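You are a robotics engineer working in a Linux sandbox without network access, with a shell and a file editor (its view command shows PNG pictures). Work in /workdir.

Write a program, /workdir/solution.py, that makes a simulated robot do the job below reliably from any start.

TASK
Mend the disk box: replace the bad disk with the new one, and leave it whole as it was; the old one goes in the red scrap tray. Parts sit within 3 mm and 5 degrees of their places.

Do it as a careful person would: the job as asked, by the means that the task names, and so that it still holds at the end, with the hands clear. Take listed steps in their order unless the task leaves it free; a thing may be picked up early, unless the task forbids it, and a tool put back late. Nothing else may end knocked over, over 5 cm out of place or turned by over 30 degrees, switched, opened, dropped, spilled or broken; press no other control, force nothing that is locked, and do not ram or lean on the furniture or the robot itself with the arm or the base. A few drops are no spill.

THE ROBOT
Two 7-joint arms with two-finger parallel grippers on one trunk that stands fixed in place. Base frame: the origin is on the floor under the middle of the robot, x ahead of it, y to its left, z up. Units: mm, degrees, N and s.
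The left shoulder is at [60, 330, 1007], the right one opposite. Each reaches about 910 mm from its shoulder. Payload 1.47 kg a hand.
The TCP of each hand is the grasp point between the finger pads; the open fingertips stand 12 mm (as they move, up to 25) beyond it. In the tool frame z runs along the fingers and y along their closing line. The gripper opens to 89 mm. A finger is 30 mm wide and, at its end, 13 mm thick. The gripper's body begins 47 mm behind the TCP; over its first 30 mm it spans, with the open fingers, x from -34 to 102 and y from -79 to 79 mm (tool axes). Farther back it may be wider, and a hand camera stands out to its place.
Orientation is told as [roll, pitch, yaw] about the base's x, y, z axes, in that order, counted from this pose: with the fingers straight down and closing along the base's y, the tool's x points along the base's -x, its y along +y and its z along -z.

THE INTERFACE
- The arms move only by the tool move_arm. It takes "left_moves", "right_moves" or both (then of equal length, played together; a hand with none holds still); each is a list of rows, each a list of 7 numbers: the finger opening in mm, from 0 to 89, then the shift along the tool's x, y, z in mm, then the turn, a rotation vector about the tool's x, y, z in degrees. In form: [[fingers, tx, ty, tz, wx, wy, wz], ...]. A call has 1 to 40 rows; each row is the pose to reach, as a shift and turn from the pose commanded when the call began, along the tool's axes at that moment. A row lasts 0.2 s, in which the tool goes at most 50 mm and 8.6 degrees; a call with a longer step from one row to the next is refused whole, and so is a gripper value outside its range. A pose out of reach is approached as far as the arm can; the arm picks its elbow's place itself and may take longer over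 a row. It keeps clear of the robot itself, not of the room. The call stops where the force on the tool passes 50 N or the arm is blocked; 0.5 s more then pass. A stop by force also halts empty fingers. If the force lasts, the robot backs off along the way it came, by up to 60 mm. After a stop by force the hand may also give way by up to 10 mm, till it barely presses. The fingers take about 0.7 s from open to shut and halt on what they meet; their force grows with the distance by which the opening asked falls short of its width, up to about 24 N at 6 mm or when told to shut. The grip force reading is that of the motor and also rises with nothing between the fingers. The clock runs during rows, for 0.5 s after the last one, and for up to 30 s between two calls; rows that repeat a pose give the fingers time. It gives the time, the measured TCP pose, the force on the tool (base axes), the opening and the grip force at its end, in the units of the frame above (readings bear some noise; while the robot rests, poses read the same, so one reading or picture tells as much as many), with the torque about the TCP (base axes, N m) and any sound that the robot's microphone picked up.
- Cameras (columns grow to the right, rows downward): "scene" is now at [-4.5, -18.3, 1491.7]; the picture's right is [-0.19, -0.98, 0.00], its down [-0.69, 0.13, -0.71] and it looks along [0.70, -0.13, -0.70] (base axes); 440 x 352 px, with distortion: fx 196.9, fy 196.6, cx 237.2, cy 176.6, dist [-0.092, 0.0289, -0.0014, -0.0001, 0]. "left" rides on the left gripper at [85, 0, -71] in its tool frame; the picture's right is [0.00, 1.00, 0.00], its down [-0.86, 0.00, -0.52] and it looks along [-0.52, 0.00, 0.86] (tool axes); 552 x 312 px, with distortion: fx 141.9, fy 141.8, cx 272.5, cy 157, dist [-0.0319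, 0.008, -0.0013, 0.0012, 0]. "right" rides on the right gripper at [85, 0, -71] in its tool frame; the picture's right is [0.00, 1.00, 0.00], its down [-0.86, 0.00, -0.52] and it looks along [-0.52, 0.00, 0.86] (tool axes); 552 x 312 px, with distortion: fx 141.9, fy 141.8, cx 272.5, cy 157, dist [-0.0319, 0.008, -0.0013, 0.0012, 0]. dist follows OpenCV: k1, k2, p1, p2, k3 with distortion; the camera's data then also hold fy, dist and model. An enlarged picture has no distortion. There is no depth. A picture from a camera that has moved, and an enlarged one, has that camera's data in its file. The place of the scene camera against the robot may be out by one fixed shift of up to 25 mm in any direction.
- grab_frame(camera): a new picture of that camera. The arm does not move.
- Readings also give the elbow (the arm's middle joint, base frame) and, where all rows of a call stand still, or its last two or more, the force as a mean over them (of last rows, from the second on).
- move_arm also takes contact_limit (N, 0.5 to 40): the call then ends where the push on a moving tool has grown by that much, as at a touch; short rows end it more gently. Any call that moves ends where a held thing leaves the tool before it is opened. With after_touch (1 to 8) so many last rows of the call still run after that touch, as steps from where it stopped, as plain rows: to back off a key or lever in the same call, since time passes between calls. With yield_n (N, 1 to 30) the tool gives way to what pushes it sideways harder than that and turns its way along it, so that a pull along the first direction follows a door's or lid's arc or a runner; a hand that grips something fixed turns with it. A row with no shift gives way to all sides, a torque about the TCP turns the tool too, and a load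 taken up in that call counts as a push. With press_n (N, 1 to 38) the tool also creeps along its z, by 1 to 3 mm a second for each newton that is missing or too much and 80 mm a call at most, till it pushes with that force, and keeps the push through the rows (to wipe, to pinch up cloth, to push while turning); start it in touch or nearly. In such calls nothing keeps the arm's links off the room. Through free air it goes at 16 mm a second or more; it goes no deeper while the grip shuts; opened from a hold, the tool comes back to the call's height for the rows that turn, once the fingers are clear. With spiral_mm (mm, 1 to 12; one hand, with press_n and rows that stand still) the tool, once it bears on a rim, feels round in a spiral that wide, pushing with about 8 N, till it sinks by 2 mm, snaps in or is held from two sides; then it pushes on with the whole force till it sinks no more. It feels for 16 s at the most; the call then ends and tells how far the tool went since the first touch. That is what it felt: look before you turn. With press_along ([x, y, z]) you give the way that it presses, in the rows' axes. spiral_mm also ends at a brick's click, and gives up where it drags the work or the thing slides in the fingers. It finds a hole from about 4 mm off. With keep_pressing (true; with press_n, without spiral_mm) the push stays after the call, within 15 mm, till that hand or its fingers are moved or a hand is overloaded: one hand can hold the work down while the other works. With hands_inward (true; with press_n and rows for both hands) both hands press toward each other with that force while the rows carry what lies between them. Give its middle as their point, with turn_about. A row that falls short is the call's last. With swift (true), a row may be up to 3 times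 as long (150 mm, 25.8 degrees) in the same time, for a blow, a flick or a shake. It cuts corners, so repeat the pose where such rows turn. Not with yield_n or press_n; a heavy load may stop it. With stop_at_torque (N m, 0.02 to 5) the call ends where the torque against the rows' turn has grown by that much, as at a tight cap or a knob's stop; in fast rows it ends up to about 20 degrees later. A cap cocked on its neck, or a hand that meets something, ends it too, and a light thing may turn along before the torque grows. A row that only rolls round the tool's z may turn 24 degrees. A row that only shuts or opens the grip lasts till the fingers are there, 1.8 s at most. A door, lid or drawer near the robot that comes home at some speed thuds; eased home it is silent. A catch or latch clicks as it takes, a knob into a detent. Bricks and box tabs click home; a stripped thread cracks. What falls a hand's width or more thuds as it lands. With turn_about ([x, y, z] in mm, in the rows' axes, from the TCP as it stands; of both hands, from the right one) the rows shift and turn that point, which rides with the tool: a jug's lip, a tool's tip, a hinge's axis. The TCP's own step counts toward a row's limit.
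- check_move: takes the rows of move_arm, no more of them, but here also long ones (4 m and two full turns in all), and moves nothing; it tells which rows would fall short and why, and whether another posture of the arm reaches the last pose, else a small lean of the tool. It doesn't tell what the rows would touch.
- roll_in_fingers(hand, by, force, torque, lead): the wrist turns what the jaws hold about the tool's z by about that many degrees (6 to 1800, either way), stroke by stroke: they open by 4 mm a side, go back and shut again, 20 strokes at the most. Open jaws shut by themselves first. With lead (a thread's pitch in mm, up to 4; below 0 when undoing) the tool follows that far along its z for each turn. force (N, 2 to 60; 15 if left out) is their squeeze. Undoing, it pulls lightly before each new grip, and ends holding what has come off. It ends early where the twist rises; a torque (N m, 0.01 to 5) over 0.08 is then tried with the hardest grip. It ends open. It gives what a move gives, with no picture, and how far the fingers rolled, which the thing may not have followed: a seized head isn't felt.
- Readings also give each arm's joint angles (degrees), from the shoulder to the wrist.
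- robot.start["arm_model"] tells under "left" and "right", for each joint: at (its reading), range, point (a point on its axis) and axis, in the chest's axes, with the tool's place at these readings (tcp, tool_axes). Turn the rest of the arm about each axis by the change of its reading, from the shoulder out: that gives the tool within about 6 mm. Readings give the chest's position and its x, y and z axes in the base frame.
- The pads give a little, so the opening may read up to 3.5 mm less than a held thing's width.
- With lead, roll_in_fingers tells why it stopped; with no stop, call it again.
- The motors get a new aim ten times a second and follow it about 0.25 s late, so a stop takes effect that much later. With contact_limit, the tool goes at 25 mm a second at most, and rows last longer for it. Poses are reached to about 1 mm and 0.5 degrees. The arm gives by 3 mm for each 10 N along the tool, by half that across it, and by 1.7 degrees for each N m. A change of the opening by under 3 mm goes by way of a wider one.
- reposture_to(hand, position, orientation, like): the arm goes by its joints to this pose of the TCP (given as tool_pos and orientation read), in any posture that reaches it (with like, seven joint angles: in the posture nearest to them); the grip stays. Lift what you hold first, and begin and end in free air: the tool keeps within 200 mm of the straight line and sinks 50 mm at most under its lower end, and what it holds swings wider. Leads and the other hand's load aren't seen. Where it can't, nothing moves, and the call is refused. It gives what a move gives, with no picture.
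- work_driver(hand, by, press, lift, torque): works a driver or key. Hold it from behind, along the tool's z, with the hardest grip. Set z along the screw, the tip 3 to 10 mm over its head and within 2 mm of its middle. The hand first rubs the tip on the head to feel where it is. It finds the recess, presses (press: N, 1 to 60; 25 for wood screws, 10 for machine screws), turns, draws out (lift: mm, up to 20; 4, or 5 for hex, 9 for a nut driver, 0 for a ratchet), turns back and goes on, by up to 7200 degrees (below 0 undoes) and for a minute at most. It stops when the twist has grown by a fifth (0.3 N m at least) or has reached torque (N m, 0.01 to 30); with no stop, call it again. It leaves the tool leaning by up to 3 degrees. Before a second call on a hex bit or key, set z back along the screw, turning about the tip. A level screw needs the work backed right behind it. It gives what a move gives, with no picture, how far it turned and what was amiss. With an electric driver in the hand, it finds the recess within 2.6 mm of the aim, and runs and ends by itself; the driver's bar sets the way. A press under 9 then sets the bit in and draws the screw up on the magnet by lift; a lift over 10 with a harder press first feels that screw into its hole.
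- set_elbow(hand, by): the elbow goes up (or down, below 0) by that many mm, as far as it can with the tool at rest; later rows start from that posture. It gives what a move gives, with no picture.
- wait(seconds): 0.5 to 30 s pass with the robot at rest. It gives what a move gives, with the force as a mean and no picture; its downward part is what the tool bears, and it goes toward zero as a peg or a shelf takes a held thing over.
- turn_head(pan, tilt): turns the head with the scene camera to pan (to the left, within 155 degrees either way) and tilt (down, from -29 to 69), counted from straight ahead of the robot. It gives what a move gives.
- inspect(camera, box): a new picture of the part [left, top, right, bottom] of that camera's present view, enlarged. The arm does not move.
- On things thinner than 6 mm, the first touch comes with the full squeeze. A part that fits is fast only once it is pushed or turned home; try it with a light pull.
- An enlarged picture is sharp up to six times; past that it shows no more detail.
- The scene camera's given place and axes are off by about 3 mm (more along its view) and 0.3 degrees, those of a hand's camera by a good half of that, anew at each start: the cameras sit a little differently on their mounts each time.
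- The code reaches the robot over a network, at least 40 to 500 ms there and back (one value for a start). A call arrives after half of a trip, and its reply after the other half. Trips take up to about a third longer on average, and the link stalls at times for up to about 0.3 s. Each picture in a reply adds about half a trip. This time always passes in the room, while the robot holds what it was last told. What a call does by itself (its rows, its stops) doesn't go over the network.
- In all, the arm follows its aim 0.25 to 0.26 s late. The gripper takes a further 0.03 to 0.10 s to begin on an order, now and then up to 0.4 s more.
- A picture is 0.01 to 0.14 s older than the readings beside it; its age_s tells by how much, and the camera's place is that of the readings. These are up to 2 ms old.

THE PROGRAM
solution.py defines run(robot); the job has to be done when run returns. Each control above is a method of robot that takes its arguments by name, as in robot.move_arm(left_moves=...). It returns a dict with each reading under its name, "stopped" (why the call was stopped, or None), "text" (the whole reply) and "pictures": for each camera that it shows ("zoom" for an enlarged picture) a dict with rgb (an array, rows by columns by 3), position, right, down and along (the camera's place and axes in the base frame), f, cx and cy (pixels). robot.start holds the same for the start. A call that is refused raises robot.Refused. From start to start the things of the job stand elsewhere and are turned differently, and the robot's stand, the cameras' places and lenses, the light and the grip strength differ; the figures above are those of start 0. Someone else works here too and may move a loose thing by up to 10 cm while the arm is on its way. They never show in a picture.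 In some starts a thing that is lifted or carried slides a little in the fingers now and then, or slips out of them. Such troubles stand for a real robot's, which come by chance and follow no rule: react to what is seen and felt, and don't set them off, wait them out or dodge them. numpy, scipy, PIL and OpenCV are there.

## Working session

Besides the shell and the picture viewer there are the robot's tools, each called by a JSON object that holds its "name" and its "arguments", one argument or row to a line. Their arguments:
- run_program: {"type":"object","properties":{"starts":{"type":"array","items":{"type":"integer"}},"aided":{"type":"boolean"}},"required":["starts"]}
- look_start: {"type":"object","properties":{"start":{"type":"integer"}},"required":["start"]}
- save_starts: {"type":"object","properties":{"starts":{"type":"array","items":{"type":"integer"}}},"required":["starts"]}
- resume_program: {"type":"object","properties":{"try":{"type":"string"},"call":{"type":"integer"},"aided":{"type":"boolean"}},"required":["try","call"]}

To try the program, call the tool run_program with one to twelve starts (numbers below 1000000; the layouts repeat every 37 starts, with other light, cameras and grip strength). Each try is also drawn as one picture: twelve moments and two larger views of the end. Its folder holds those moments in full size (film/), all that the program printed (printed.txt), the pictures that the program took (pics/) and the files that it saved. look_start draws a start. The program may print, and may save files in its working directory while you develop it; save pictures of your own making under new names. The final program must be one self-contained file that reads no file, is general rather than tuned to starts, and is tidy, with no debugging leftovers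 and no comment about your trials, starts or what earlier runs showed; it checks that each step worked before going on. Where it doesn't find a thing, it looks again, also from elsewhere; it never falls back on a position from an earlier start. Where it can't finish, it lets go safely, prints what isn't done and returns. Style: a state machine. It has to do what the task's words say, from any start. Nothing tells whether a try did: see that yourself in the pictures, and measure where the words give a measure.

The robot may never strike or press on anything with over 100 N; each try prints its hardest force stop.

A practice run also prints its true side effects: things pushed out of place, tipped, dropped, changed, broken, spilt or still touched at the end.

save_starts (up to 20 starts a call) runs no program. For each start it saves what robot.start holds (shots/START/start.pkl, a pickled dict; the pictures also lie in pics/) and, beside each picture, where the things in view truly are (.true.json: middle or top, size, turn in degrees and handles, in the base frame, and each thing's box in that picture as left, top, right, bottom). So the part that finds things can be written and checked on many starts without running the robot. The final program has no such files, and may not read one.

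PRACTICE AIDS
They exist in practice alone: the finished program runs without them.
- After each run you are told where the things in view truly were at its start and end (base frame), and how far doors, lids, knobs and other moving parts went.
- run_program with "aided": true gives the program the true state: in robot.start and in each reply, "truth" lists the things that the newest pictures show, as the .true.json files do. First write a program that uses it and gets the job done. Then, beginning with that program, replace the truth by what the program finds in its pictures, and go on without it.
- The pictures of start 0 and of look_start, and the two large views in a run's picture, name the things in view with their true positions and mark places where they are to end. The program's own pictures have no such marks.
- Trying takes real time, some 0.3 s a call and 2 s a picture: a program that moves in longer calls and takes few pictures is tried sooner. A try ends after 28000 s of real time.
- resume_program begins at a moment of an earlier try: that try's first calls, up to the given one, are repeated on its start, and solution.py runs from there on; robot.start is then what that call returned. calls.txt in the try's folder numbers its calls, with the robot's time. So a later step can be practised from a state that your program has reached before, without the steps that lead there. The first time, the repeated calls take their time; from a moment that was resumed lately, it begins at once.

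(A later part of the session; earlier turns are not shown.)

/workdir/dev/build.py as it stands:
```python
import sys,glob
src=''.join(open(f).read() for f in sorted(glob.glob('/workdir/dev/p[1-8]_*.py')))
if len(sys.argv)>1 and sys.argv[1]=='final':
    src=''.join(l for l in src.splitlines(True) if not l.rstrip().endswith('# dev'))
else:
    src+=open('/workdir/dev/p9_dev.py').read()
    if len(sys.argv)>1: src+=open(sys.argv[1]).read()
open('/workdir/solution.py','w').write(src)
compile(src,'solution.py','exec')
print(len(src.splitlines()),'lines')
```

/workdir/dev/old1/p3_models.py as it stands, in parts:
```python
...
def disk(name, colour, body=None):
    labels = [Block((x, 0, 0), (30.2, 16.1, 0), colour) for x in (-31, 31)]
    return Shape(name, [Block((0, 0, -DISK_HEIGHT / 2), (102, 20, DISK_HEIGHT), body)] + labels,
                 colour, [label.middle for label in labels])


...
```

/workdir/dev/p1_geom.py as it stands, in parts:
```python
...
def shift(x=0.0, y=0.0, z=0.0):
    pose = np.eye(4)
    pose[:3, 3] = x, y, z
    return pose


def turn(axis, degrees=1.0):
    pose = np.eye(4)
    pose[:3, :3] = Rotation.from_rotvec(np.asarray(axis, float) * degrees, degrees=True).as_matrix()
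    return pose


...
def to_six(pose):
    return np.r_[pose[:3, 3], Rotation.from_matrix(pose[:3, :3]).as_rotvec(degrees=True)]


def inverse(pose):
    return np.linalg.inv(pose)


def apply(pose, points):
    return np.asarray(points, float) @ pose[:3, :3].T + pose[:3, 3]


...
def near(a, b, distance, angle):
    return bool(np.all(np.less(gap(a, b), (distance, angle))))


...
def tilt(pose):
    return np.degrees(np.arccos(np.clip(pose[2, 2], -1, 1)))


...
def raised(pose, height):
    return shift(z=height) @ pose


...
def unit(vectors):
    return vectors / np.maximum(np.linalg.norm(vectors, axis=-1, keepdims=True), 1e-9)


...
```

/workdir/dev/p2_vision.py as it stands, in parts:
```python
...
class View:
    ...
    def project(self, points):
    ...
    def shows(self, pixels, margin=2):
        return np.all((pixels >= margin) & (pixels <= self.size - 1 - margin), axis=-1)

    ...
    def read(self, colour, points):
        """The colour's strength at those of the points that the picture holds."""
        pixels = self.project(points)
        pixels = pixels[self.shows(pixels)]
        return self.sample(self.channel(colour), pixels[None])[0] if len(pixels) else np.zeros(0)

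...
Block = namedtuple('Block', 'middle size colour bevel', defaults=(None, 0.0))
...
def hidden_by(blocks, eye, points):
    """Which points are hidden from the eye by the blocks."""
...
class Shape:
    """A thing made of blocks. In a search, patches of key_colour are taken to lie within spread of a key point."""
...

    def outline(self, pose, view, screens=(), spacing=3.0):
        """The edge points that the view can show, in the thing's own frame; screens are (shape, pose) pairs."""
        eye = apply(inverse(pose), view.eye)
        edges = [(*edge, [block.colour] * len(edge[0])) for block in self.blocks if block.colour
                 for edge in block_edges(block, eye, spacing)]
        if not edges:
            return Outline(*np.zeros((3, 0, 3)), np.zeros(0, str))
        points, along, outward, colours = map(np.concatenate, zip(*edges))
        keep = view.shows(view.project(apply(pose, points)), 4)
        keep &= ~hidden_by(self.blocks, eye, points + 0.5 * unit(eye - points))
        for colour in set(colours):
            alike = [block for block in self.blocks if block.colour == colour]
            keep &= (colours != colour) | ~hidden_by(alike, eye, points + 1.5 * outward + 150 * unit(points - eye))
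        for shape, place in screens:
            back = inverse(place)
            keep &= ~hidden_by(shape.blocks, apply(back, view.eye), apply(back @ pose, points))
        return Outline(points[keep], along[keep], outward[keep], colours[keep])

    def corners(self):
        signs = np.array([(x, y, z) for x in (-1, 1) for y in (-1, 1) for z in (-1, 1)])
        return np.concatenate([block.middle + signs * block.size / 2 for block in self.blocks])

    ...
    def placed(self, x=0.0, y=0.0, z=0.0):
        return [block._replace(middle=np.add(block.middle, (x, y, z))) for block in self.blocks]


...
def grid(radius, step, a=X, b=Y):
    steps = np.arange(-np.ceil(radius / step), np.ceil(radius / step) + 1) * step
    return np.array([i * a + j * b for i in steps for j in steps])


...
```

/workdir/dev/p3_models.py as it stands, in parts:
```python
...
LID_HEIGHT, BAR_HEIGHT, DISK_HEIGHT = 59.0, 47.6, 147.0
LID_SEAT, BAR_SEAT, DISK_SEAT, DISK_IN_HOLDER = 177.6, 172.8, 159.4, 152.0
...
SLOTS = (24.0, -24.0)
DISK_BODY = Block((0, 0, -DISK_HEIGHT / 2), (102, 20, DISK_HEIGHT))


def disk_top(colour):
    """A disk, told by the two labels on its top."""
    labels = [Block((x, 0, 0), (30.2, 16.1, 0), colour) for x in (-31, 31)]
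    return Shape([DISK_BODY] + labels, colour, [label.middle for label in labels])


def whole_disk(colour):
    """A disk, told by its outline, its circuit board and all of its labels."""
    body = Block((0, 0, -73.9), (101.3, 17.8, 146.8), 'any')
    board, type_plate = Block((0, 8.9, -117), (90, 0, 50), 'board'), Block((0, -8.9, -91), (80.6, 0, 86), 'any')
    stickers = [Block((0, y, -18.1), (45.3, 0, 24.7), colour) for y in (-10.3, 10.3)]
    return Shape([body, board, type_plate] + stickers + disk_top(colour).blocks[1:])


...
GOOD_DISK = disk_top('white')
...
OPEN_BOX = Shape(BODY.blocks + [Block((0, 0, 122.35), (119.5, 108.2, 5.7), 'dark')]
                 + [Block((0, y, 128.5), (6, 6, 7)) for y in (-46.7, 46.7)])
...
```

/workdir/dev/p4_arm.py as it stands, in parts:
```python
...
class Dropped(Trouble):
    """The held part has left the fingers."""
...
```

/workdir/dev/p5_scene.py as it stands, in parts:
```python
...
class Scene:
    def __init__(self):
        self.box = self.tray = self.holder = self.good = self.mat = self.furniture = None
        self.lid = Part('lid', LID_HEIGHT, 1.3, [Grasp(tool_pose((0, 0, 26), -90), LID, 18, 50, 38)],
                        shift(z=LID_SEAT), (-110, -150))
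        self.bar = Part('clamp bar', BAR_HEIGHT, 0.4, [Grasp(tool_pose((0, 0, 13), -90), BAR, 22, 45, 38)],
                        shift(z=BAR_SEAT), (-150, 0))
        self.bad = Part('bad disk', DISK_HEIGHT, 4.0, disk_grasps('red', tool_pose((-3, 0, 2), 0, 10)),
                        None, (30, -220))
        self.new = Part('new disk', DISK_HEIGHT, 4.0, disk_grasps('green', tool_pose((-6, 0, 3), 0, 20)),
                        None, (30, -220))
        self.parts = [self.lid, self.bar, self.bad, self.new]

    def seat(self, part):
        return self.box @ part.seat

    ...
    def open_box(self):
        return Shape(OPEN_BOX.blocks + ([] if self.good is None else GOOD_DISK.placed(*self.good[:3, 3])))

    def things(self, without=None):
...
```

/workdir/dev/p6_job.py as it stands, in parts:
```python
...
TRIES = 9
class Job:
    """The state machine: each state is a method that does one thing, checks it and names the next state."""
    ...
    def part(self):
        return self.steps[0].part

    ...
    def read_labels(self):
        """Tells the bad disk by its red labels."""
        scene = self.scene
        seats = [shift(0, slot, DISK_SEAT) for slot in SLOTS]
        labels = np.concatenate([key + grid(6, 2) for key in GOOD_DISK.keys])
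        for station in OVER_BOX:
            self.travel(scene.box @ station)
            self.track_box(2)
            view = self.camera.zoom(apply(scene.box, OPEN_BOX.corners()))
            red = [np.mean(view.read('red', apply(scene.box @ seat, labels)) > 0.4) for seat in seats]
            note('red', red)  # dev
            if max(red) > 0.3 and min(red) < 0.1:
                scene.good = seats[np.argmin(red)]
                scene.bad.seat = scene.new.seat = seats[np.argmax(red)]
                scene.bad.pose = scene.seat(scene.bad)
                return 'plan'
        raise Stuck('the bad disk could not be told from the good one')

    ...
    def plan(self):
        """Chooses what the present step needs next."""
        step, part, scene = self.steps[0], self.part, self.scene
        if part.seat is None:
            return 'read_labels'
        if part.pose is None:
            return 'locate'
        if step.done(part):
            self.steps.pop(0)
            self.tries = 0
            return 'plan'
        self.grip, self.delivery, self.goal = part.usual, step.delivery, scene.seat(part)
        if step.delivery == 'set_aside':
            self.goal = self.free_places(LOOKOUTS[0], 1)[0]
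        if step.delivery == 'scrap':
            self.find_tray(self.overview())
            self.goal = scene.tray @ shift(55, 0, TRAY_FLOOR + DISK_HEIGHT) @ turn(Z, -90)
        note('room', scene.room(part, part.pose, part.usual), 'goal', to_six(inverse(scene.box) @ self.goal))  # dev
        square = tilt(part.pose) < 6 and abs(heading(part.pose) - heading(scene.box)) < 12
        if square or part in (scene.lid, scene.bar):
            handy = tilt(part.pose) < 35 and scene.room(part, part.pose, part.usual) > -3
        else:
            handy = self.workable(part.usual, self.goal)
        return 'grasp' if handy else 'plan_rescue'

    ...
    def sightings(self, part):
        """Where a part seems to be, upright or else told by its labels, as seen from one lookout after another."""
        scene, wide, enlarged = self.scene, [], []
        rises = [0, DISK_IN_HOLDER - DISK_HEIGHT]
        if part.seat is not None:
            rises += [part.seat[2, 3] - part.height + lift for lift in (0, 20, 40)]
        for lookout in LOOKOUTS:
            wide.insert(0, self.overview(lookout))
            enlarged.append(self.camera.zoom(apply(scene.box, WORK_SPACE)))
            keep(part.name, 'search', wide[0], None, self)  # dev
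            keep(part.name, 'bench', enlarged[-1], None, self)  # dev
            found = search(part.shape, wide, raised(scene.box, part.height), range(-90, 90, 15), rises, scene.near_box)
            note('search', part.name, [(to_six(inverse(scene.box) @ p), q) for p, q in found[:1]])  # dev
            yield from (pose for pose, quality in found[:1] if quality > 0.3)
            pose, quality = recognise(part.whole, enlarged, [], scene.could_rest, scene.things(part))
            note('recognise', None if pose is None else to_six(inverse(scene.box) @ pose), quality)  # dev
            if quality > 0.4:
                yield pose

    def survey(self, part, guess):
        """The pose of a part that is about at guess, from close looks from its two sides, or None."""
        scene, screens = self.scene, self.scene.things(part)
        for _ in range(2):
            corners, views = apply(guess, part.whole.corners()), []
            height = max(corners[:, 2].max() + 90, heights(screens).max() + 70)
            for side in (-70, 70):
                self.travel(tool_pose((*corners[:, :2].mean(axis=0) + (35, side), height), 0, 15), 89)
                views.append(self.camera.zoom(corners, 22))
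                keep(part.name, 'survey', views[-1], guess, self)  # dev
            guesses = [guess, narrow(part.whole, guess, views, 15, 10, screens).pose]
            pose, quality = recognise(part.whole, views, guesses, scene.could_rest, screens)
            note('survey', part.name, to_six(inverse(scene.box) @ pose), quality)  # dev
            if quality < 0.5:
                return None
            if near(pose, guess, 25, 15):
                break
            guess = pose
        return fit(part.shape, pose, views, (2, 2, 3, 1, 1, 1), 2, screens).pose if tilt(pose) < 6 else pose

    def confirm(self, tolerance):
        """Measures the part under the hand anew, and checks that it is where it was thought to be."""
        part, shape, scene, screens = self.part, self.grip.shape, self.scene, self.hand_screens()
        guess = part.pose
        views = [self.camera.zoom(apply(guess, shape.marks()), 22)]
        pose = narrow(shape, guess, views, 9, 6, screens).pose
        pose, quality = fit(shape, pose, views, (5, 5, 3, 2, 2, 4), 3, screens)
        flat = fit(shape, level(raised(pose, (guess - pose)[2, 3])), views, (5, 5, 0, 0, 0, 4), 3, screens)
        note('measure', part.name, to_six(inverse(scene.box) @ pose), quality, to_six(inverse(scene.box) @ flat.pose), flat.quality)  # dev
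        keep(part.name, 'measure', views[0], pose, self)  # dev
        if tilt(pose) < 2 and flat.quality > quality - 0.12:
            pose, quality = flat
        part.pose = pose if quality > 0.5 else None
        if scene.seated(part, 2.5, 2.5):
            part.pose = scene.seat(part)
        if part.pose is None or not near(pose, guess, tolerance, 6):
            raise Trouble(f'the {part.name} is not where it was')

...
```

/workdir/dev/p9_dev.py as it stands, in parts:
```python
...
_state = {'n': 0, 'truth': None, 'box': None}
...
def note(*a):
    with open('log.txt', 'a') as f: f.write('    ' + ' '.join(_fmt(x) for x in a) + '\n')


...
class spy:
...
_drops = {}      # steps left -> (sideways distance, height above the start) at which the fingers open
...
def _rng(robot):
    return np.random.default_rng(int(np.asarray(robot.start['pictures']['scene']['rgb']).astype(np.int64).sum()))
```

```bash
cd /workdir/dev; python3 - <<'EOF'
def sub(f,a,b):
    s=open(f).read(); assert s.count(a)==1,(f,a,s.count(a)); open(f,'w').write(s.replace(a,b))
sub('p2_vision.py','''        keep = view.shows(view.project(apply(pose, points)), 4)
        keep &= ~hidden_by(self.blocks, eye, points + 0.5 * unit(eye - points))
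        for colour in set(colours):
            alike = [block for block in self.blocks if block.colour == colour]
            keep &= (colours != colour) | ~hidden_by(alike, eye, points + 1.5 * outward + 150 * unit(points - eye))
        for shape, place in screens:
            back = inverse(place)
            keep &= ~hidden_by(shape.blocks, apply(back, view.eye), apply(back @ pose, points))
        return''','''        keep = self.seen(pose, view, points, screens)
        for colour in set(colours) - {'any'}:
            alike = [block for block in self.blocks if block.colour == colour]
            keep &= (colours != colour) | ~hidden_by(alike, eye, points + 1.5 * outward + 150 * unit(points - eye))
        return''')
sub('p2_vision.py','''    def outline(self, pose, view, screens=(), spacing=3.0):
        """The edge points that the view can show, in the thing's own frame; screens are (shape, pose) pairs."""''','''    def seen(self, pose, view, points, screens):
        """Which of some points in the thing's own frame the view can show; screens are (shape, pose) pairs."""
        points = apply(pose, points)
        keep = view.shows(view.project(points), 4)
        points += 0.5 * unit(view.eye - points)
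        for shape, place in [(self, pose), *screens]:
            keep &= ~hidden_by(shape.blocks, apply(inverse(place), view.eye), apply(inverse(place), points))
        return keep

    def outline(self, pose, view, screens=(), spacing=3.0):
        """The edge points that the view can show, in the thing's own frame."""''')
sub('p3_models.py','''    board, type_plate = Block((0, 8.9, -117), (90, 0, 50), 'board'), Block((0, -8.9, -91), (80.6, 0, 86), 'any')
''','''    type_plate = Block((0, -8.9, -91), (80.6, 0, 86), 'any')
''')
sub('p3_models.py','''    return Shape([body, board, type_plate] + stickers + disk_top(colour).blocks[1:])
''','''    return Shape([body, DISK_BOARD, type_plate] + stickers + disk_top(colour).blocks[1:])


def right_way_round(disk, pose, views, screens):
    """Of a disk's pose and its twin, turned half round, the one that puts the circuit board where it shows."""
    points = DISK_BOARD.middle + grid(20, 4, 2 * X, Z)

    def shown(pose, view):
        green = view.read('board', apply(pose, points[disk.seen(pose, view, points, screens)]))
        return np.sum(green - 0.05) * abs(unit(view.eye - apply(pose, DISK_BOARD.middle)) @ pose[:3, 1])

    return max(pose, pose @ turn(Z, 180), key=lambda pose: sum(shown(pose, view) for view in views))
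''')
sub('p3_models.py','''DISK_BODY = Block((0, 0, -DISK_HEIGHT / 2), (102, 20, DISK_HEIGHT))
''','''DISK_BODY = Block((0, 0, -DISK_HEIGHT / 2), (102, 20, DISK_HEIGHT))
DISK_BOARD = Block((0, 8.9, -117), (90, 0, 50), 'board')
''')
sub('p6_job.py','''        return fit(part.shape, pose, views, (2, 2, 3, 1, 1, 1), 2, screens).pose if tilt(pose) < 6 else pose
''','''        if part in scene.disks:
            pose = fit(part.whole, right_way_round(part.whole, pose, views, screens), views, [4] * 6, 2, screens).pose
        note('surveyed', to_six(inverse(scene.box) @ pose))  # dev
        return pose
''')
sub('p6_job.py','if square or part in (scene.lid, scene.bar):','if square or part not in scene.disks:')
sub('p6_job.py','for pose, quality in found[:1] if quality > 0.3)','for pose, quality in found[:1] if quality > 0.22)')
sub('p6_job.py','if tilt(pose) < 2 and flat.quality > quality - 0.12:','if flat.quality > quality - 0.12 + 0.03 * tilt(pose):')
sub('p6_job.py','''            if near(pose, guess, 25, 15):
''','''            if abs(apply(pose, part.whole.corners()).mean(axis=0) - corners.mean(axis=0)).max() < 15:
''')
sub('p5_scene.py','''        self.parts = [self.lid, self.bar, self.bad, self.new]
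''','''        self.disks, self.parts = [self.bad, self.new], [self.lid, self.bar, self.bad, self.new]
''')
sub('p5_scene.py','''        return Shape(OPEN_BOX.blocks + ([] if self.good is None else GOOD_DISK.placed(*self.good[:3, 3])))
''','''        """The box with its good disk, or with both disks as long as they have not been told apart."""
        slots = [slot for slot in SLOTS if self.bad.seat is None or slot != self.bad.seat[1, 3]]
        labels = GOOD_DISK.blocks if len(slots) == 1 else [DISK_BODY]
        return Shape(OPEN_BOX.blocks + [block for slot in slots for block in Shape(labels).placed(0, slot, DISK_SEAT)])
''')
sub('p5_scene.py','self.holder = self.good = self.mat','self.holder = self.mat')
sub('p6_job.py','''                scene.good = seats[np.argmin(red)]
''','')
EOF
cat > x_drop.py <<'EOF'


class DropJob(Job):
    """Only the new disk: drops it over the holder until it rests askew, then lets the job go on."""
    count = 0

    def plan(self):
        scene = self.scene
        if self.part is scene.new and scene.new.seat is None:
            scene.new.seat = shift(0, -24, DISK_SEAT)
        if self.part is scene.new and scene.new.pose is not None:
            if near(scene.new.pose, raised(scene.holder, DISK_IN_HOLDER), 5, 3):
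                self.count += 1
                if self.count > 4:
                    self.steps = self.steps[:1]; self.tries = TRIES; return 'plan'
                _drops[len(self.steps)] = (0, self.rng.uniform(70, 138))
                self.tries = 0
        return Job.plan(self)

    def fit(self):
        note('REACHED FIT')
        raise Dropped('end') if 0 else SystemExit


def run(robot):
    robot = spy(robot)
    job = _state['job'] = DropJob(robot)
    job.rng = _rng(robot)
    job.steps = [job.steps[0], job.steps[1], job.steps[3]]
    try:
        job.run()
    except SystemExit:
        print('held upright over the bench')
EOF
python3 build.py x_drop.py;  awk 'length>120 && !/# dev/ {print FILENAME": "FNR}' p[1-6]*.py
```

```text
1492 lines
```

{"name": "run_program", "arguments": {
  "starts": [222,223,224,225,226,227],
  "aided": true
}}

```text
start 222: the program ran to its end; ended at 250 s after 125 calls; force stops 0; side effects: nas new is still touched; picture: runs/021_start222/film.png
truly, at the start (base frame, mm): new disk middle [725.0, -315.0, 818.0], turned -90.0 degrees; disk box lid middle [675.0, -180.0, 897.0], turned -90.0 degrees; scrap tray top [665.0, -22.0, 744.0], turned -90.0 degrees; disk box middle [675.0, -180.0, 806.0], turned -90.0 degrees; green lead middle [625.0, 108.0, 743.0]
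truly, at the end (base frame, mm): good disk middle [675.0, -156.0, 826.0], turned -90.0 degrees; new disk middle [704.0, -403.0, 988.0], turned -90.0 degrees; orange clamp bar middle [524.0, -179.0, 764.0], turned -90.0 degrees; disk box lid middle [569.0, -330.0, 778.0], turned -90.0 degrees; bad disk middle [675.0, -204.0, 826.0], turned -90.0 degrees; scrap tray top [665.0, -22.0, 744.0], turned -90.0 degrees; disk box middle [675.0, -180.0, 806.0], turned -90.0 degrees; leaflet middle [889.0, -220.0, 873.0], turned -90.0 degrees
Trouble in trying to fit the new disk: the part slipped out of the fingers.
held upright over the bench

start 223: the program ran to its end; ended at 418 s after 172 calls; force stops 0; side effects: none; picture: runs/021_start223/film.png
truly, at the start (base frame, mm): new disk middle [775.0, -365.0, 818.0], turned -90.0 degrees; disk box lid middle [725.0, -230.0, 897.0], turned -90.0 degrees; scrap tray top [715.0, -72.0, 744.0], turned -90.0 degrees
truly, at the end (base frame, mm): good disk middle [725.0, -206.0, 826.0], turned -90.0 degrees; new disk middle [787.0, -365.0, 818.0], turned -90.0 degrees; orange clamp bar middle [574.0, -230.0, 764.0], turned -90.0 degrees; disk box lid middle [619.0, -381.0, 778.0], turned -90.0 degrees; bad disk middle [725.0, -254.0, 826.0], turned -90.0 degrees; scrap tray top [715.0, -72.0, 744.0], turned -90.0 degrees; disk box middle [725.0, -230.0, 806.0], turned -90.0 degrees
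Trouble in trying to fit the new disk: the part slipped out of the fingers.
Trouble in trying to fit the new disk: the part slipped out of the fingers.
Trouble in trying to fit the new disk: the new disk lies where the fingers cannot take it.
Trouble in trying to fit the new disk: the new disk lies where the fingers cannot take it.
Trouble in trying to fit the new disk: the new disk lies where the fingers cannot take it.
Not done: fit the new disk.

start 224: the program ran to its end; ended at 688 s after 306 calls; force stops 0; side effects: nas new is still touched; picture: runs/021_start224/film.png
truly, at the start (base frame, mm): new disk middle [725.0, -365.0, 818.0], turned -90.0 degrees; disk box lid middle [675.0, -230.0, 897.0], turned -90.0 degrees; scrap tray top [665.0, -72.0, 744.0], turned -90.0 degrees; green lead middle [625.0, 58.0, 743.0]; disk box middle [675.0, -230.0, 806.0], turned -90.0 degrees; yellow lead middle [625.0, 150.0, 743.0]; red scrap tray middle [665.0, -72.0, 760.0], turned -90.0 degrees
truly, at the end (base frame, mm): good disk middle [675.0, -206.0, 826.0], turned -90.0 degrees; new disk middle [710.0, -455.0, 990.0], turned -90.0 degrees; orange clamp bar middle [526.0, -230.0, 764.0], turned -90.0 degrees; disk box lid middle [556.0, -444.0, 778.0], turned -91.0 degrees; bad disk middle [675.0, -254.0, 826.0], turned -90.0 degrees; scrap tray top [665.0, -72.0, 744.0], turned -90.0 degrees; disk box middle [675.0, -230.0, 806.0], turned -90.0 degrees; leaflet middle [892.0, -262.0, 873.0], turned -89.0 degrees
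Trouble in trying to fit the new disk: the part slipped out of the fingers.
Trouble in trying to fit the new disk: the arm fell short of its aim.
Trouble in trying to fit the new disk: the arm fell short of its aim.
Trouble in trying to fit the new disk: the arm fell short of its aim.
Trouble in trying to fit the new disk: the part slipped out of the fingers.
Trouble in trying to fit the new disk: the part slipped out of the fingers.
Trouble in trying to fit the new disk: the new disk has slid down in the fingers.
held upright over the bench

start 225: the program ran to its end; ended at 378 s after 154 calls; force stops 0; side effects: nas bar on the floor; picture: runs/021_start225/film.png
truly, at the start (base frame, mm): new disk middle [725.0, -315.0, 818.0], turned -90.0 degrees; disk box lid middle [675.0, -180.0, 897.0], turned -90.0 degrees; scrap tray top [665.0, -22.0, 744.0], turned -90.0 degrees
truly, at the end (base frame, mm): good disk middle [675.0, -156.0, 826.0], turned -90.0 degrees; new disk middle [624.0, -263.0, 791.0], turned -98.0 degrees; disk box lid middle [567.0, -338.0, 778.0], turned -91.0 degrees; bad disk middle [675.0, -204.0, 826.0], turned -90.0 degrees; scrap tray top [665.0, -22.0, 744.0], turned -90.0 degrees; disk box middle [675.0, -180.0, 806.0], turned -90.0 degrees
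Trouble in trying to fit the new disk: the part slipped out of the fingers.
Trouble in trying to fit the new disk: the part slipped out of the fingers.
Trouble in trying to fit the new disk: the new disk was not found.
Trouble in trying to fit the new disk: the new disk lies where the fingers cannot take it.
Trouble in trying to fit the new disk: the new disk lies where the fingers cannot take it.
Not done: fit the new disk.

start 226: the program ran to its end; ended at 249 s after 126 calls; force stops 0; side effects: nas new is still touched; picture: runs/021_start226/film.png
truly, at the start (base frame, mm): new disk middle [725.0, -315.0, 818.0], turned -90.0 degrees; disk box lid middle [675.0, -180.0, 897.0], turned -90.0 degrees; scrap tray top [665.0, -22.0, 744.0], turned -90.0 degrees; green lead middle [625.0, 108.0, 743.0]; yellow lead middle [625.0, 200.0, 743.0]
truly, at the end (base frame, mm): good disk middle [675.0, -156.0, 826.0], turned -90.0 degrees; new disk middle [709.0, -315.0, 1005.0], turned -90.0 degrees; orange clamp bar middle [525.0, -180.0, 764.0], turned -90.0 degrees; disk box lid middle [570.0, -330.0, 778.0], turned -90.0 degrees; bad disk middle [675.0, -204.0, 826.0], turned -90.0 degrees; scrap tray top [665.0, -22.0, 744.0], turned -90.0 degrees; disk box middle [675.0, -180.0, 806.0], turned -90.0 degrees; leaflet middle [891.0, -218.0, 873.0], turned -90.0 degrees; red scrap tray middle [665.0, -22.0, 760.0], turned -90.0 degrees
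Trouble in trying to fit the new disk: the part slipped out of the fingers.
Trouble in trying to fit the new disk: the part slipped out of the fingers.
held upright over the bench

start 227: the program ran to its end; ended at 263 s after 131 calls; force stops 0; side effects: nas new is still touched; picture: runs/021_start227/film.png
truly, at the start (base frame, mm): new disk middle [725.0, -365.0, 818.0], turned -90.0 degrees; disk box lid middle [675.0, -230.0, 897.0], turned -90.0 degrees; scrap tray top [665.0, -72.0, 744.0], turned -90.0 degrees; green lead middle [625.0, 58.0, 743.0]; yellow lead middle [625.0, 150.0, 743.0]; red scrap tray middle [665.0, -72.0, 760.0], turned -90.0 degrees; disk box middle [675.0, -230.0, 806.0], turned -90.0 degrees; purple lead middle [625.0, 244.0, 743.0]; green plug middle [747.0, 38.0, 747.0], turned -90.0 degrees; green plug middle [748.0, 78.0, 747.0], turned -90.0 degrees
truly, at the end (base frame, mm): good disk middle [675.0, -206.0, 826.0], turned -90.0 degrees; new disk middle [692.0, -365.0, 1012.0], turned -90.0 degrees; orange clamp bar middle [524.0, -231.0, 764.0], turned -90.0 degrees; disk box lid middle [570.0, -380.0, 778.0], turned -90.0 degrees; bad disk middle [675.0, -254.0, 826.0], turned -90.0 degrees; scrap tray top [665.0, -72.0, 744.0], turned -90.0 degrees; disk box middle [675.0, -230.0, 806.0], turned -90.0 degrees; leaflet middle [893.0, -242.0, 873.0], turned -90.0 degrees; red scrap tray middle [665.0, -72.0, 760.0], turned -90.0 degrees
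Trouble in trying to fit the new disk: the part slipped out of the fingers.
Trouble in trying to fit the new disk: the part slipped out of the fingers.
held upright over the bench
```

```bash
cd /workdir; ls; ls dev; wc -l dev/p*.py; python3 dev/sum.py 021
```

```text
dev
pics
runs
shots
solution.py
start0
build.py
disk_cases.pkl
kin.py
lg.sh
lib.py
m1.py
m2.py
mont.py
old1
old2
p1_geom.py
p2_vision.py
p3_models.py
p4_arm.py
p5_scene.py
p6_job.py
p9_dev.py
reach.py
sum.py
t1.py
t2.py
t3.py
t4.py
t5.py
t6.py
t7.py
t8.py
t9.py
tune.py
tune2.py
view.py
vis.py
x_data.py
x_data2.py
x_drop.py
x_pull.py
x_push.py
x_tmp.py
  101 dev/p1_geom.py
  373 dev/p2_vision.py
   73 dev/p3_models.py
  164 dev/p4_arm.py
  142 dev/p5_scene.py
  525 dev/p6_job.py
   81 dev/p9_dev.py
 1459 total
021_start222 250s box [675.0, -180.0] lid -106 -150 778 -90 0 | new 29 -223 988 -90 0 | bad 0 -24 826 -90 0 | tray -10 158 | held upright over the bench
       SLIP lift new disk call FORCED tcp [ -0.3  -0.8 122.9] -> new disk [735.0, -315.0, 831.0] yaw -90.0 tilt 19
       grip [ -6.   0.   3.   0. -20.   0.] goal [  30. -220.  147.    0.    0.   -0.]
021_start223 418s box [725.0, -230.0] lid -106 -151 778 -90 0 | new 62 -135 818 -90 69 | bad 0 -24 826 -90 0 | tray -10 158 | Not done: fit the new disk.
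       SLIP lift new disk call FORCED tcp [  0.1  -0.4 122.7] -> new disk [774.0, -365.0, 818.0] yaw -90.0 tilt 0
       SLIP lift new disk call FORCED tcp [  0.3   0.  107.9] -> new disk [787.0, -365.0, 818.0] yaw -90.0 tilt 69
       plan_rescue new disk: the new disk lies where the fingers cannot take it
       plan_rescue new disk: the new disk lies where the fingers cannot take it
       plan_rescue new disk: the new disk lies where the fingers cannot take it
021_start224 688s box [675.0, -230.0] lid -119 -214 778 -91 0 | new 35 -225 991 -90 0 | bad 0 -24 826 -90 0 | tray -10 158 | held upright over the bench
       SLIP lift new disk call FORCED tcp [ 0.2  0.1 92.7] -> new disk [719.0, -368.0, 828.0] yaw -90.0 tilt 6
       lift new disk: the arm fell short of its aim
       lift new disk: the arm fell short of its aim
       lift new disk: the arm fell short of its aim
       SLIP lift new disk call FORCED tcp [ -0.5   0.  135.9] -> new disk [725.0, -365.0, 818.0] yaw -90.0 tilt 0
       SLIP lift new disk call FORCED tcp [  0.   -0.2 122.8] -> new disk [690.0, -366.0, 831.0] yaw -90.0 tilt 47
       grip [-11.1   0.  -21.5   0.   10.    0. ] goal [  35. -225.  147.    0.    0.    0.]
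       lift new disk: the new disk has slid down in the fingers
021_start225 378s box [675.0, -180.0] lid -108 -158 778 -91 0 | new -51 -83 791 -98 90 | bad 0 -24 826 -90 0 | tray -10 158 | Not done: fit the new disk.
       SLIP lift new disk call FORCED tcp [ 0.1 -0.3 92.4] -> new disk [725.0, -315.0, 818.0] yaw -90.0 tilt 0
       SLIP lift new disk call FORCED tcp [ -0.5  -0.1 107.7] -> new disk [624.0, -264.0, 791.0] yaw -98.0 tilt 90 ; orange clamp bar [201.0, -273.0, 24.0] yaw 178.0 tilt 180
       locate new disk: the new disk was not found
       plan_rescue new disk: the new disk lies where the fingers cannot take it
       plan_rescue new disk: the new disk lies where the fingers cannot take it
021_start226 249s box [675.0, -180.0] lid -105 -150 778 -90 0 | new 34 -135 1005 -90 21 | bad 0 -24 826 -90 0 | tray -10 158 | held upright over the bench
       SLIP lift new disk call FORCED tcp [ 0.4 -0.1 92.5] -> new disk [725.0, -315.0, 818.0] yaw -90.0 tilt 0
       SLIP lift new disk call FORCED tcp [ -0.   -0.2 122.5] -> new disk [709.0, -315.0, 832.0] yaw -90.0 tilt 21
021_start227 262s box [675.0, -230.0] lid -105 -150 778 -90 0 | new 17 -135 1012 -90 40 | bad 0 -24 826 -90 0 | tray -10 158 | held upright over the bench
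       SLIP lift new disk call FORCED tcp [  0.4  -0.6 122.7] -> new disk [725.0, -365.0, 818.0] yaw -90.0 tilt 0
       SLIP lift new disk call FORCED tcp [-0.5 -0.1 92.3] -> new disk [693.0, -365.0, 833.0] yaw -90.0 tilt 40
```

```bash
cd /workdir/dev; cat p1_geom.py p4_arm.py p9_dev.py build.py x_drop.py
```

```text
"""Mend the disk box: take off lid and clamp bar, scrap the bad disk, fit the new one, close up.

The right arm does the work. Its hand camera finds each part by fitting a model of the part's edges to
the pictures. Units are mm, degrees and N; a pose is a 4 x 4 matrix, in the base frame unless named otherwise.
"""
from collections import namedtuple
from contextlib import suppress
from functools import partial
from itertools import islice, product

import cv2
import numpy as np
from scipy.optimize import least_squares
from scipy.spatial.transform import Rotation

X, Y, Z = np.eye(3)


# ---------------------------------------------------------------- poses

def shift(x=0.0, y=0.0, z=0.0):
    pose = np.eye(4)
    pose[:3, 3] = x, y, z
    return pose


def turn(axis, degrees=1.0):
    pose = np.eye(4)
    pose[:3, :3] = Rotation.from_rotvec(np.asarray(axis, float) * degrees, degrees=True).as_matrix()
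    return pose


def from_six(six):
    return shift(*six[:3]) @ turn(six[3:])


def to_six(pose):
    return np.r_[pose[:3, 3], Rotation.from_matrix(pose[:3, :3]).as_rotvec(degrees=True)]


def inverse(pose):
    return np.linalg.inv(pose)


def apply(pose, points):
    return np.asarray(points, float) @ pose[:3, :3].T + pose[:3, 3]


def blend(start, end, part):
    """The pose that lies the given part of the way from start to end."""
    return start @ from_six(part * to_six(inverse(start) @ end))


def gap(a, b):
    """Distance and angle between two poses."""
    six = to_six(inverse(a) @ b)
    return np.linalg.norm(six[:3]), np.linalg.norm(six[3:])


def near(a, b, distance, angle):
    return bool(np.all(np.less(gap(a, b), (distance, angle))))


def heading(pose):
    """The turn of a pose about the vertical, told by its y axis."""
    return np.degrees(np.arctan2(-pose[0, 1], pose[1, 1]))


def tilt(pose):
    return np.degrees(np.arccos(np.clip(pose[2, 2], -1, 1)))


def level(pose):
    return shift(*pose[:3, 3]) @ turn(Z, heading(pose))


def spun(pose, yaw):
    """The pose turned about the vertical through its origin."""
    return shift(*pose[:3, 3]) @ turn(Z, yaw) @ shift(*-pose[:3, 3]) @ pose


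def raised(pose, height):
    return shift(z=height) @ pose


def wrap(degrees, period=360.0):
    return (degrees + period / 2) % period - period / 2


def unit(vectors):
    return vectors / np.maximum(np.linalg.norm(vectors, axis=-1, keepdims=True), 1e-9)


DOWN = turn(Y, 180)


def tool_pose(position, yaw=0.0, lean=0.0):
    """A tool pose with the fingers down, turned by yaw and leaning them away from the camera's side."""
    return shift(*position) @ turn(Z, yaw) @ turn(Y, -lean) @ DOWN


# ---------------------------------------------------------------- arm and camera

class Trouble(Exception):
    """A step did not work."""


class Dropped(Trouble):
    """The held part has left the fingers."""


class Stuck(Trouble):
    """A trouble that is not likely to pass with another try."""


SHOULDER = np.array([60.0, -330.0, 1007.0])
EASY_JOINTS = [5, 0, 10, 90, -5, 70, -165]


def overreach(tool):
    """By how much a tool pose lies beyond the right arm's reach."""
    axis = tool[:3, 2]
    back = SHOULDER - (tool[:3, 3] - 247 * axis)
    return np.linalg.norm(back - 76 * unit(back - (back @ axis) * axis)) - 649


def within_reach(tool):
    """The tool pose, drawn level toward the shoulder until it is reached with ease."""
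    while overreach(tool) > -6:
        tool = shift(*2 * unit((SHOULDER - tool[:3, 3]) * (1, 1, 0))) @ tool
    return tool


def swing(start, end, share):
    """Blends two tool poses, turning about the vertical on the side on which the wrist has play."""
    first, last = (wrap(heading(pose) + 100) - 100 for pose in (start, end))
    return spun(blend(spun(start, -first), spun(end, -last), share), first + share * (last - first))


def pose_of(reading, side):
    pose = shift(*reading[f'{side}_tool_pos'])
    pose[:3, :3] = Rotation.from_euler('xyz', reading[f'{side}_orientation'], degrees=True).as_matrix()
    return pose @ DOWN


class Arm:
    """The right arm. aim is the commanded tool pose, from which the rows of a move are counted."""

    def __init__(self, robot):
        self.robot, self.reading = robot, robot.start
        self.aim, self.opening = self.pose, 89.0
        self.heard = ''

    @property
    def pose(self):
        return pose_of(self.reading, 'right')

    @property
    def width(self):
        return self.reading['right_width']

    @property
    def force(self):
        return np.array(self.reading['right_wrist_force'])

    def rows(self, poses):
        return [[self.opening, *to_six(inverse(self.aim) @ pose).round(3).tolist()] for pose in poses]

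    def reaches(self, poses):
        """Whether the arm could go through the poses from where it is."""
        way = [swing(a, b, share) for a, b in zip([self.aim] + poses, poses) for share in (0.25, 0.5, 0.75, 1)]
        return 'fall short' not in self.robot.check_move(right_moves=self.rows(way))['text']

    def follow(self, poses, trust=0.6, **options):
        """Runs through the poses, a row each; tells whether it got to the end without a stop.

        trust is the weight of the last pose, against the measured one, in the new aim.
        """
        for first in range(0, len(poses), 40):
            batch = poses[first:first + 40]
            self.reading = self.robot.move_arm(right_moves=self.rows(batch), **options)
            self.heard += ''.join(line for line in self.reading['text'].splitlines() if line.startswith('heard'))
            stop = self.reading['stopped']
            short = stop or gap(self.pose, batch[-1])[0] > 12 or 'out of reach' in self.reading['text']
            self.aim = self.pose if short else blend(self.pose, batch[-1], trust)
            if stop and 'left the tool' in stop:
                raise Dropped('the part slipped out of the fingers')
            if stop:
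                return False
        return True

    def glide(self, path, speed=160.0):
        """Goes to a pose, or along a path of poses over 0 to 1, starting and ending softly."""
        if not callable(path):
            path = partial(swing, self.aim, path)
        marks = [path(part) for part in np.linspace(0, 1, 13)]
        distance, angle = 12 * np.max([gap(a, b) for a, b in zip(marks, marks[1:])], axis=0)
        count = int(np.ceil(max(distance / speed, angle / 38) * np.pi / 2 / 0.2)) + 2
        offset = inverse(marks[0]) @ self.aim
        parts = (1 - np.cos(np.pi * np.arange(1, count + 1) / count)) / 2
        if not self.follow([path(part) @ blend(offset, np.eye(4), min(1, 4 * part)) for part in parts]):
            raise Trouble('the arm was stopped on its way')
        if gap(marks[-1], self.pose)[0] > 12:
            raise Trouble('the arm fell short of its aim')

    def feel(self, target, limit, step=4.0):
        """Creeps toward a pose; tells whether it met a push of limit (N) on the way."""
        distance, angle = gap(self.aim, target)
        count = int(max(distance / step, angle / 3)) + 1
        poses = [blend(self.aim, target, (row + 1) / count) for row in range(count)]
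        return not self.follow(poses, contact_limit=limit)

    def settle(self, target):
        """Trims what is left of the way to a pose that the tool is about at."""
        for _ in range(2):
            distance, angle = gap(target, self.pose)
            if distance < 1.0 and angle < 0.6:
                break
            self.follow([self.aim @ from_six(0.7 * to_six(inverse(self.pose) @ target))] * 2)

    def push(self, force, steps, until):
        """Feels its way to a vertical force on the tool, with none from the side; tells whether until() came true."""
        for _ in range(steps):
            if until():
                return True
            self.follow([shift(*np.clip(0.2 * (self.force - force * Z), -1.2, 1.2)) @ self.aim] * 3, trust=1.0)
        return until()

    def fingers(self, opening):
        self.opening = float(opening)
        self.follow([self.aim] * 3)

    def reposture(self, target):
        orientation = Rotation.from_matrix((target @ DOWN)[:3, :3]).as_euler('xyz', degrees=True)
        self.reading = self.robot.reposture_to(hand='right', position=target[:3, 3].tolist(),
                                               orientation=orientation.tolist(), like=EASY_JOINTS)
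        self.aim = self.pose

    def cramped(self):
        joints = self.reading['right_joint angles']
        return abs(joints[0]) > 60 or abs(joints[2]) > 60 or abs(joints[4]) > 80


class Camera:
    """The right hand's camera."""

    def __init__(self, robot, arm):
        self.robot, self.arm = robot, arm
        self.mount, self.white = np.eye(4), np.ones(3)
        self.finder = View(robot.start['pictures']['right'])
        self.offset = inverse(arm.pose) @ self.finder.given

    def wide(self):
        return View(self.robot.grab_frame(camera='right')['pictures']['right'], self.mount, self.white)

    def zoom(self, points, margin=14):
        """An enlarged view of the points."""
        self.finder.given = self.arm.pose @ self.offset
        pixels = self.finder.project(points)
        low = np.clip(pixels.min(axis=0) - margin, 0, self.finder.size - 60)
        high = np.clip(pixels.max(axis=0) + margin, low + 60, self.finder.size)
        reply = self.robot.inspect(camera='right', box=[int(value) for value in (*low, *high)])
        return View(reply['pictures']['zoom'], self.mount, self.white)




# ---- development logging
import pickle, time
np.set_printoptions(suppress=True, precision=1, linewidth=400)
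_log = []
_kept = []
_state = {'n': 0, 'truth': None, 'box': None}


def _fmt(a):
    if isinstance(a, (float, np.floating)): return '%.2f' % a
    if isinstance(a, (list, tuple)): return '(' + ', '.join(_fmt(x) for x in a) + ')'
    return str(a)


def note(*a):
    with open('log.txt', 'a') as f: f.write('    ' + ' '.join(_fmt(x) for x in a) + '\n')


def keep(name, kind, view, pose, job):
    _kept.append(dict(n=_state['n'], name=name, kind=kind, pose=pose, tool=job.arm.pose, width=job.arm.width, mount=view.mount,
                      white=job.camera.white, box=job.scene.box, truth=_state['truth'], pic=view.picture if kind in ('search', 'survey', 'bench') or (job.grip is not None and job.grip is not job.part.usual) else None,
                      scene={k: v for k, v in vars(job.scene).items() if isinstance(v, np.ndarray)}, poses=[p.pose for p in job.scene.parts], seat=job.scene.bad.seat, grip=None if job.grip is None else job.grip.tool, given=view.given))
    pickle.dump(_kept, open('kept.pkl', 'wb'))


class spy:
    def __init__(s, robot):
        s._r = robot; s.start = robot.start; s.Refused = robot.Refused; s._seen = {}

    def __getattr__(s, name):
        f = getattr(s._r, name)
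        def call(**kw):
            try:
                r = _hook(s, name, f, kw)
            except s.Refused as e:
                note('REFUSED', name, e); raise
            _state['n'] += 1
            line = '%3d t%.0f %s' % (_state['n'], r.get('time_s', 0), name)
            if name in ('move_arm', 'reposture_to', 'wait', 'set_elbow'):
                extra = [l for l in r['text'].split('\n') if l and not l.startswith(('left_', 'right_', 'chest', 'head', 'time_s', 'right joints', 'left joints'))]
                line += ' n%d %s %s %s F%s w%.1f j%s %s' % (len(kw.get('right_moves', [])), 'cl%g' % kw['contact_limit'] if 'contact_limit' in kw else '', r['right_tool_pos'], r['right_orientation'], r['right_wrist_force'], r['right_width'], [int(j) for j in r['right_joint angles']], ' | '.join(e[:110] for e in extra))
            else:
                line += ' '.join(l for l in r['text'].split('\n') if l.startswith('heard'))
            if r.get('truth'):
                _state['truth'] = r['truth']
                for t in r['truth']:
                    if 'centre' in t and 'foot_top_z' in t and 'plug' not in t['name']:
                        v = (t['centre'], t['yaw'], t['tilt'])
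                        if s._seen.get(t['name']) != v:
                            line += '\n        TRUE %s %s yaw %s tilt %s' % (t['name'], *v)
                        s._seen[t['name']] = v
            with open('log.txt', 'a') as fh: fh.write(line + '\n')
            return r
        return call


_drops = {}      # steps left -> (sideways distance, height above the start) at which the fingers open


def _hook(s, name, f, kw):
    job = _state.get('job')
    if name == 'move_arm' and job and job.steps and job.holding and len(job.steps) in _drops and 'right_moves' in kw and job.part.pose is not None:
        side, up = _drops[len(job.steps)]
        for i, row in enumerate(kw['right_moves']):
            way = (job.arm.aim @ from_six(np.array(row[1:])) @ job.part.hold - job.part.pose)[:3, 3]
            if np.hypot(*way[:2]) >= side and way[2] >= up:
                del _drops[len(job.steps)]
                rows = [list(r) for r in kw['right_moves'][:i + 2]]
                for r in rows[i:]: r[0] = job.grip.width + 7.0
                f(right_moves=rows)
                r = f(right_moves=[[0.0] + [0.0] * 6] * 3)
                note('FORCED DROP', job.part.name, way)
                r['stopped'] = 'the held thing left the tool'
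                return r
    return f(**kw)


def _rng(robot):
    return np.random.default_rng(int(np.asarray(robot.start['pictures']['scene']['rgb']).astype(np.int64).sum()))
import sys,glob
src=''.join(open(f).read() for f in sorted(glob.glob('/workdir/dev/p[1-8]_*.py')))
if len(sys.argv)>1 and sys.argv[1]=='final':
    src=''.join(l for l in src.splitlines(True) if not l.rstrip().endswith('# dev'))
else:
    src+=open('/workdir/dev/p9_dev.py').read()
    if len(sys.argv)>1: src+=open(sys.argv[1]).read()
open('/workdir/solution.py','w').write(src)
compile(src,'solution.py','exec')
print(len(src.splitlines()),'lines')


class DropJob(Job):
    """Only the new disk: drops it over the holder until it rests askew, then lets the job go on."""
    count = 0

    def plan(self):
        scene = self.scene
        if self.part is scene.new and scene.new.seat is None:
            scene.new.seat = shift(0, -24, DISK_SEAT)
        if self.part is scene.new and scene.new.pose is not None:
            if near(scene.new.pose, raised(scene.holder, DISK_IN_HOLDER), 5, 3):
                self.count += 1
                if self.count > 4:
                    self.steps = self.steps[:1]; self.tries = TRIES; return 'plan'
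                _drops[len(self.steps)] = (0, self.rng.uniform(70, 138))
                self.tries = 0
        return Job.plan(self)

    def fit(self):
        note('REACHED FIT')
        raise Dropped('end') if 0 else SystemExit


def run(robot):
    robot = spy(robot)
    job = _state['job'] = DropJob(robot)
    job.rng = _rng(robot)
    job.steps = [job.steps[0], job.steps[1], job.steps[3]]
    try:
        job.run()
    except SystemExit:
        print('held upright over the bench')
```

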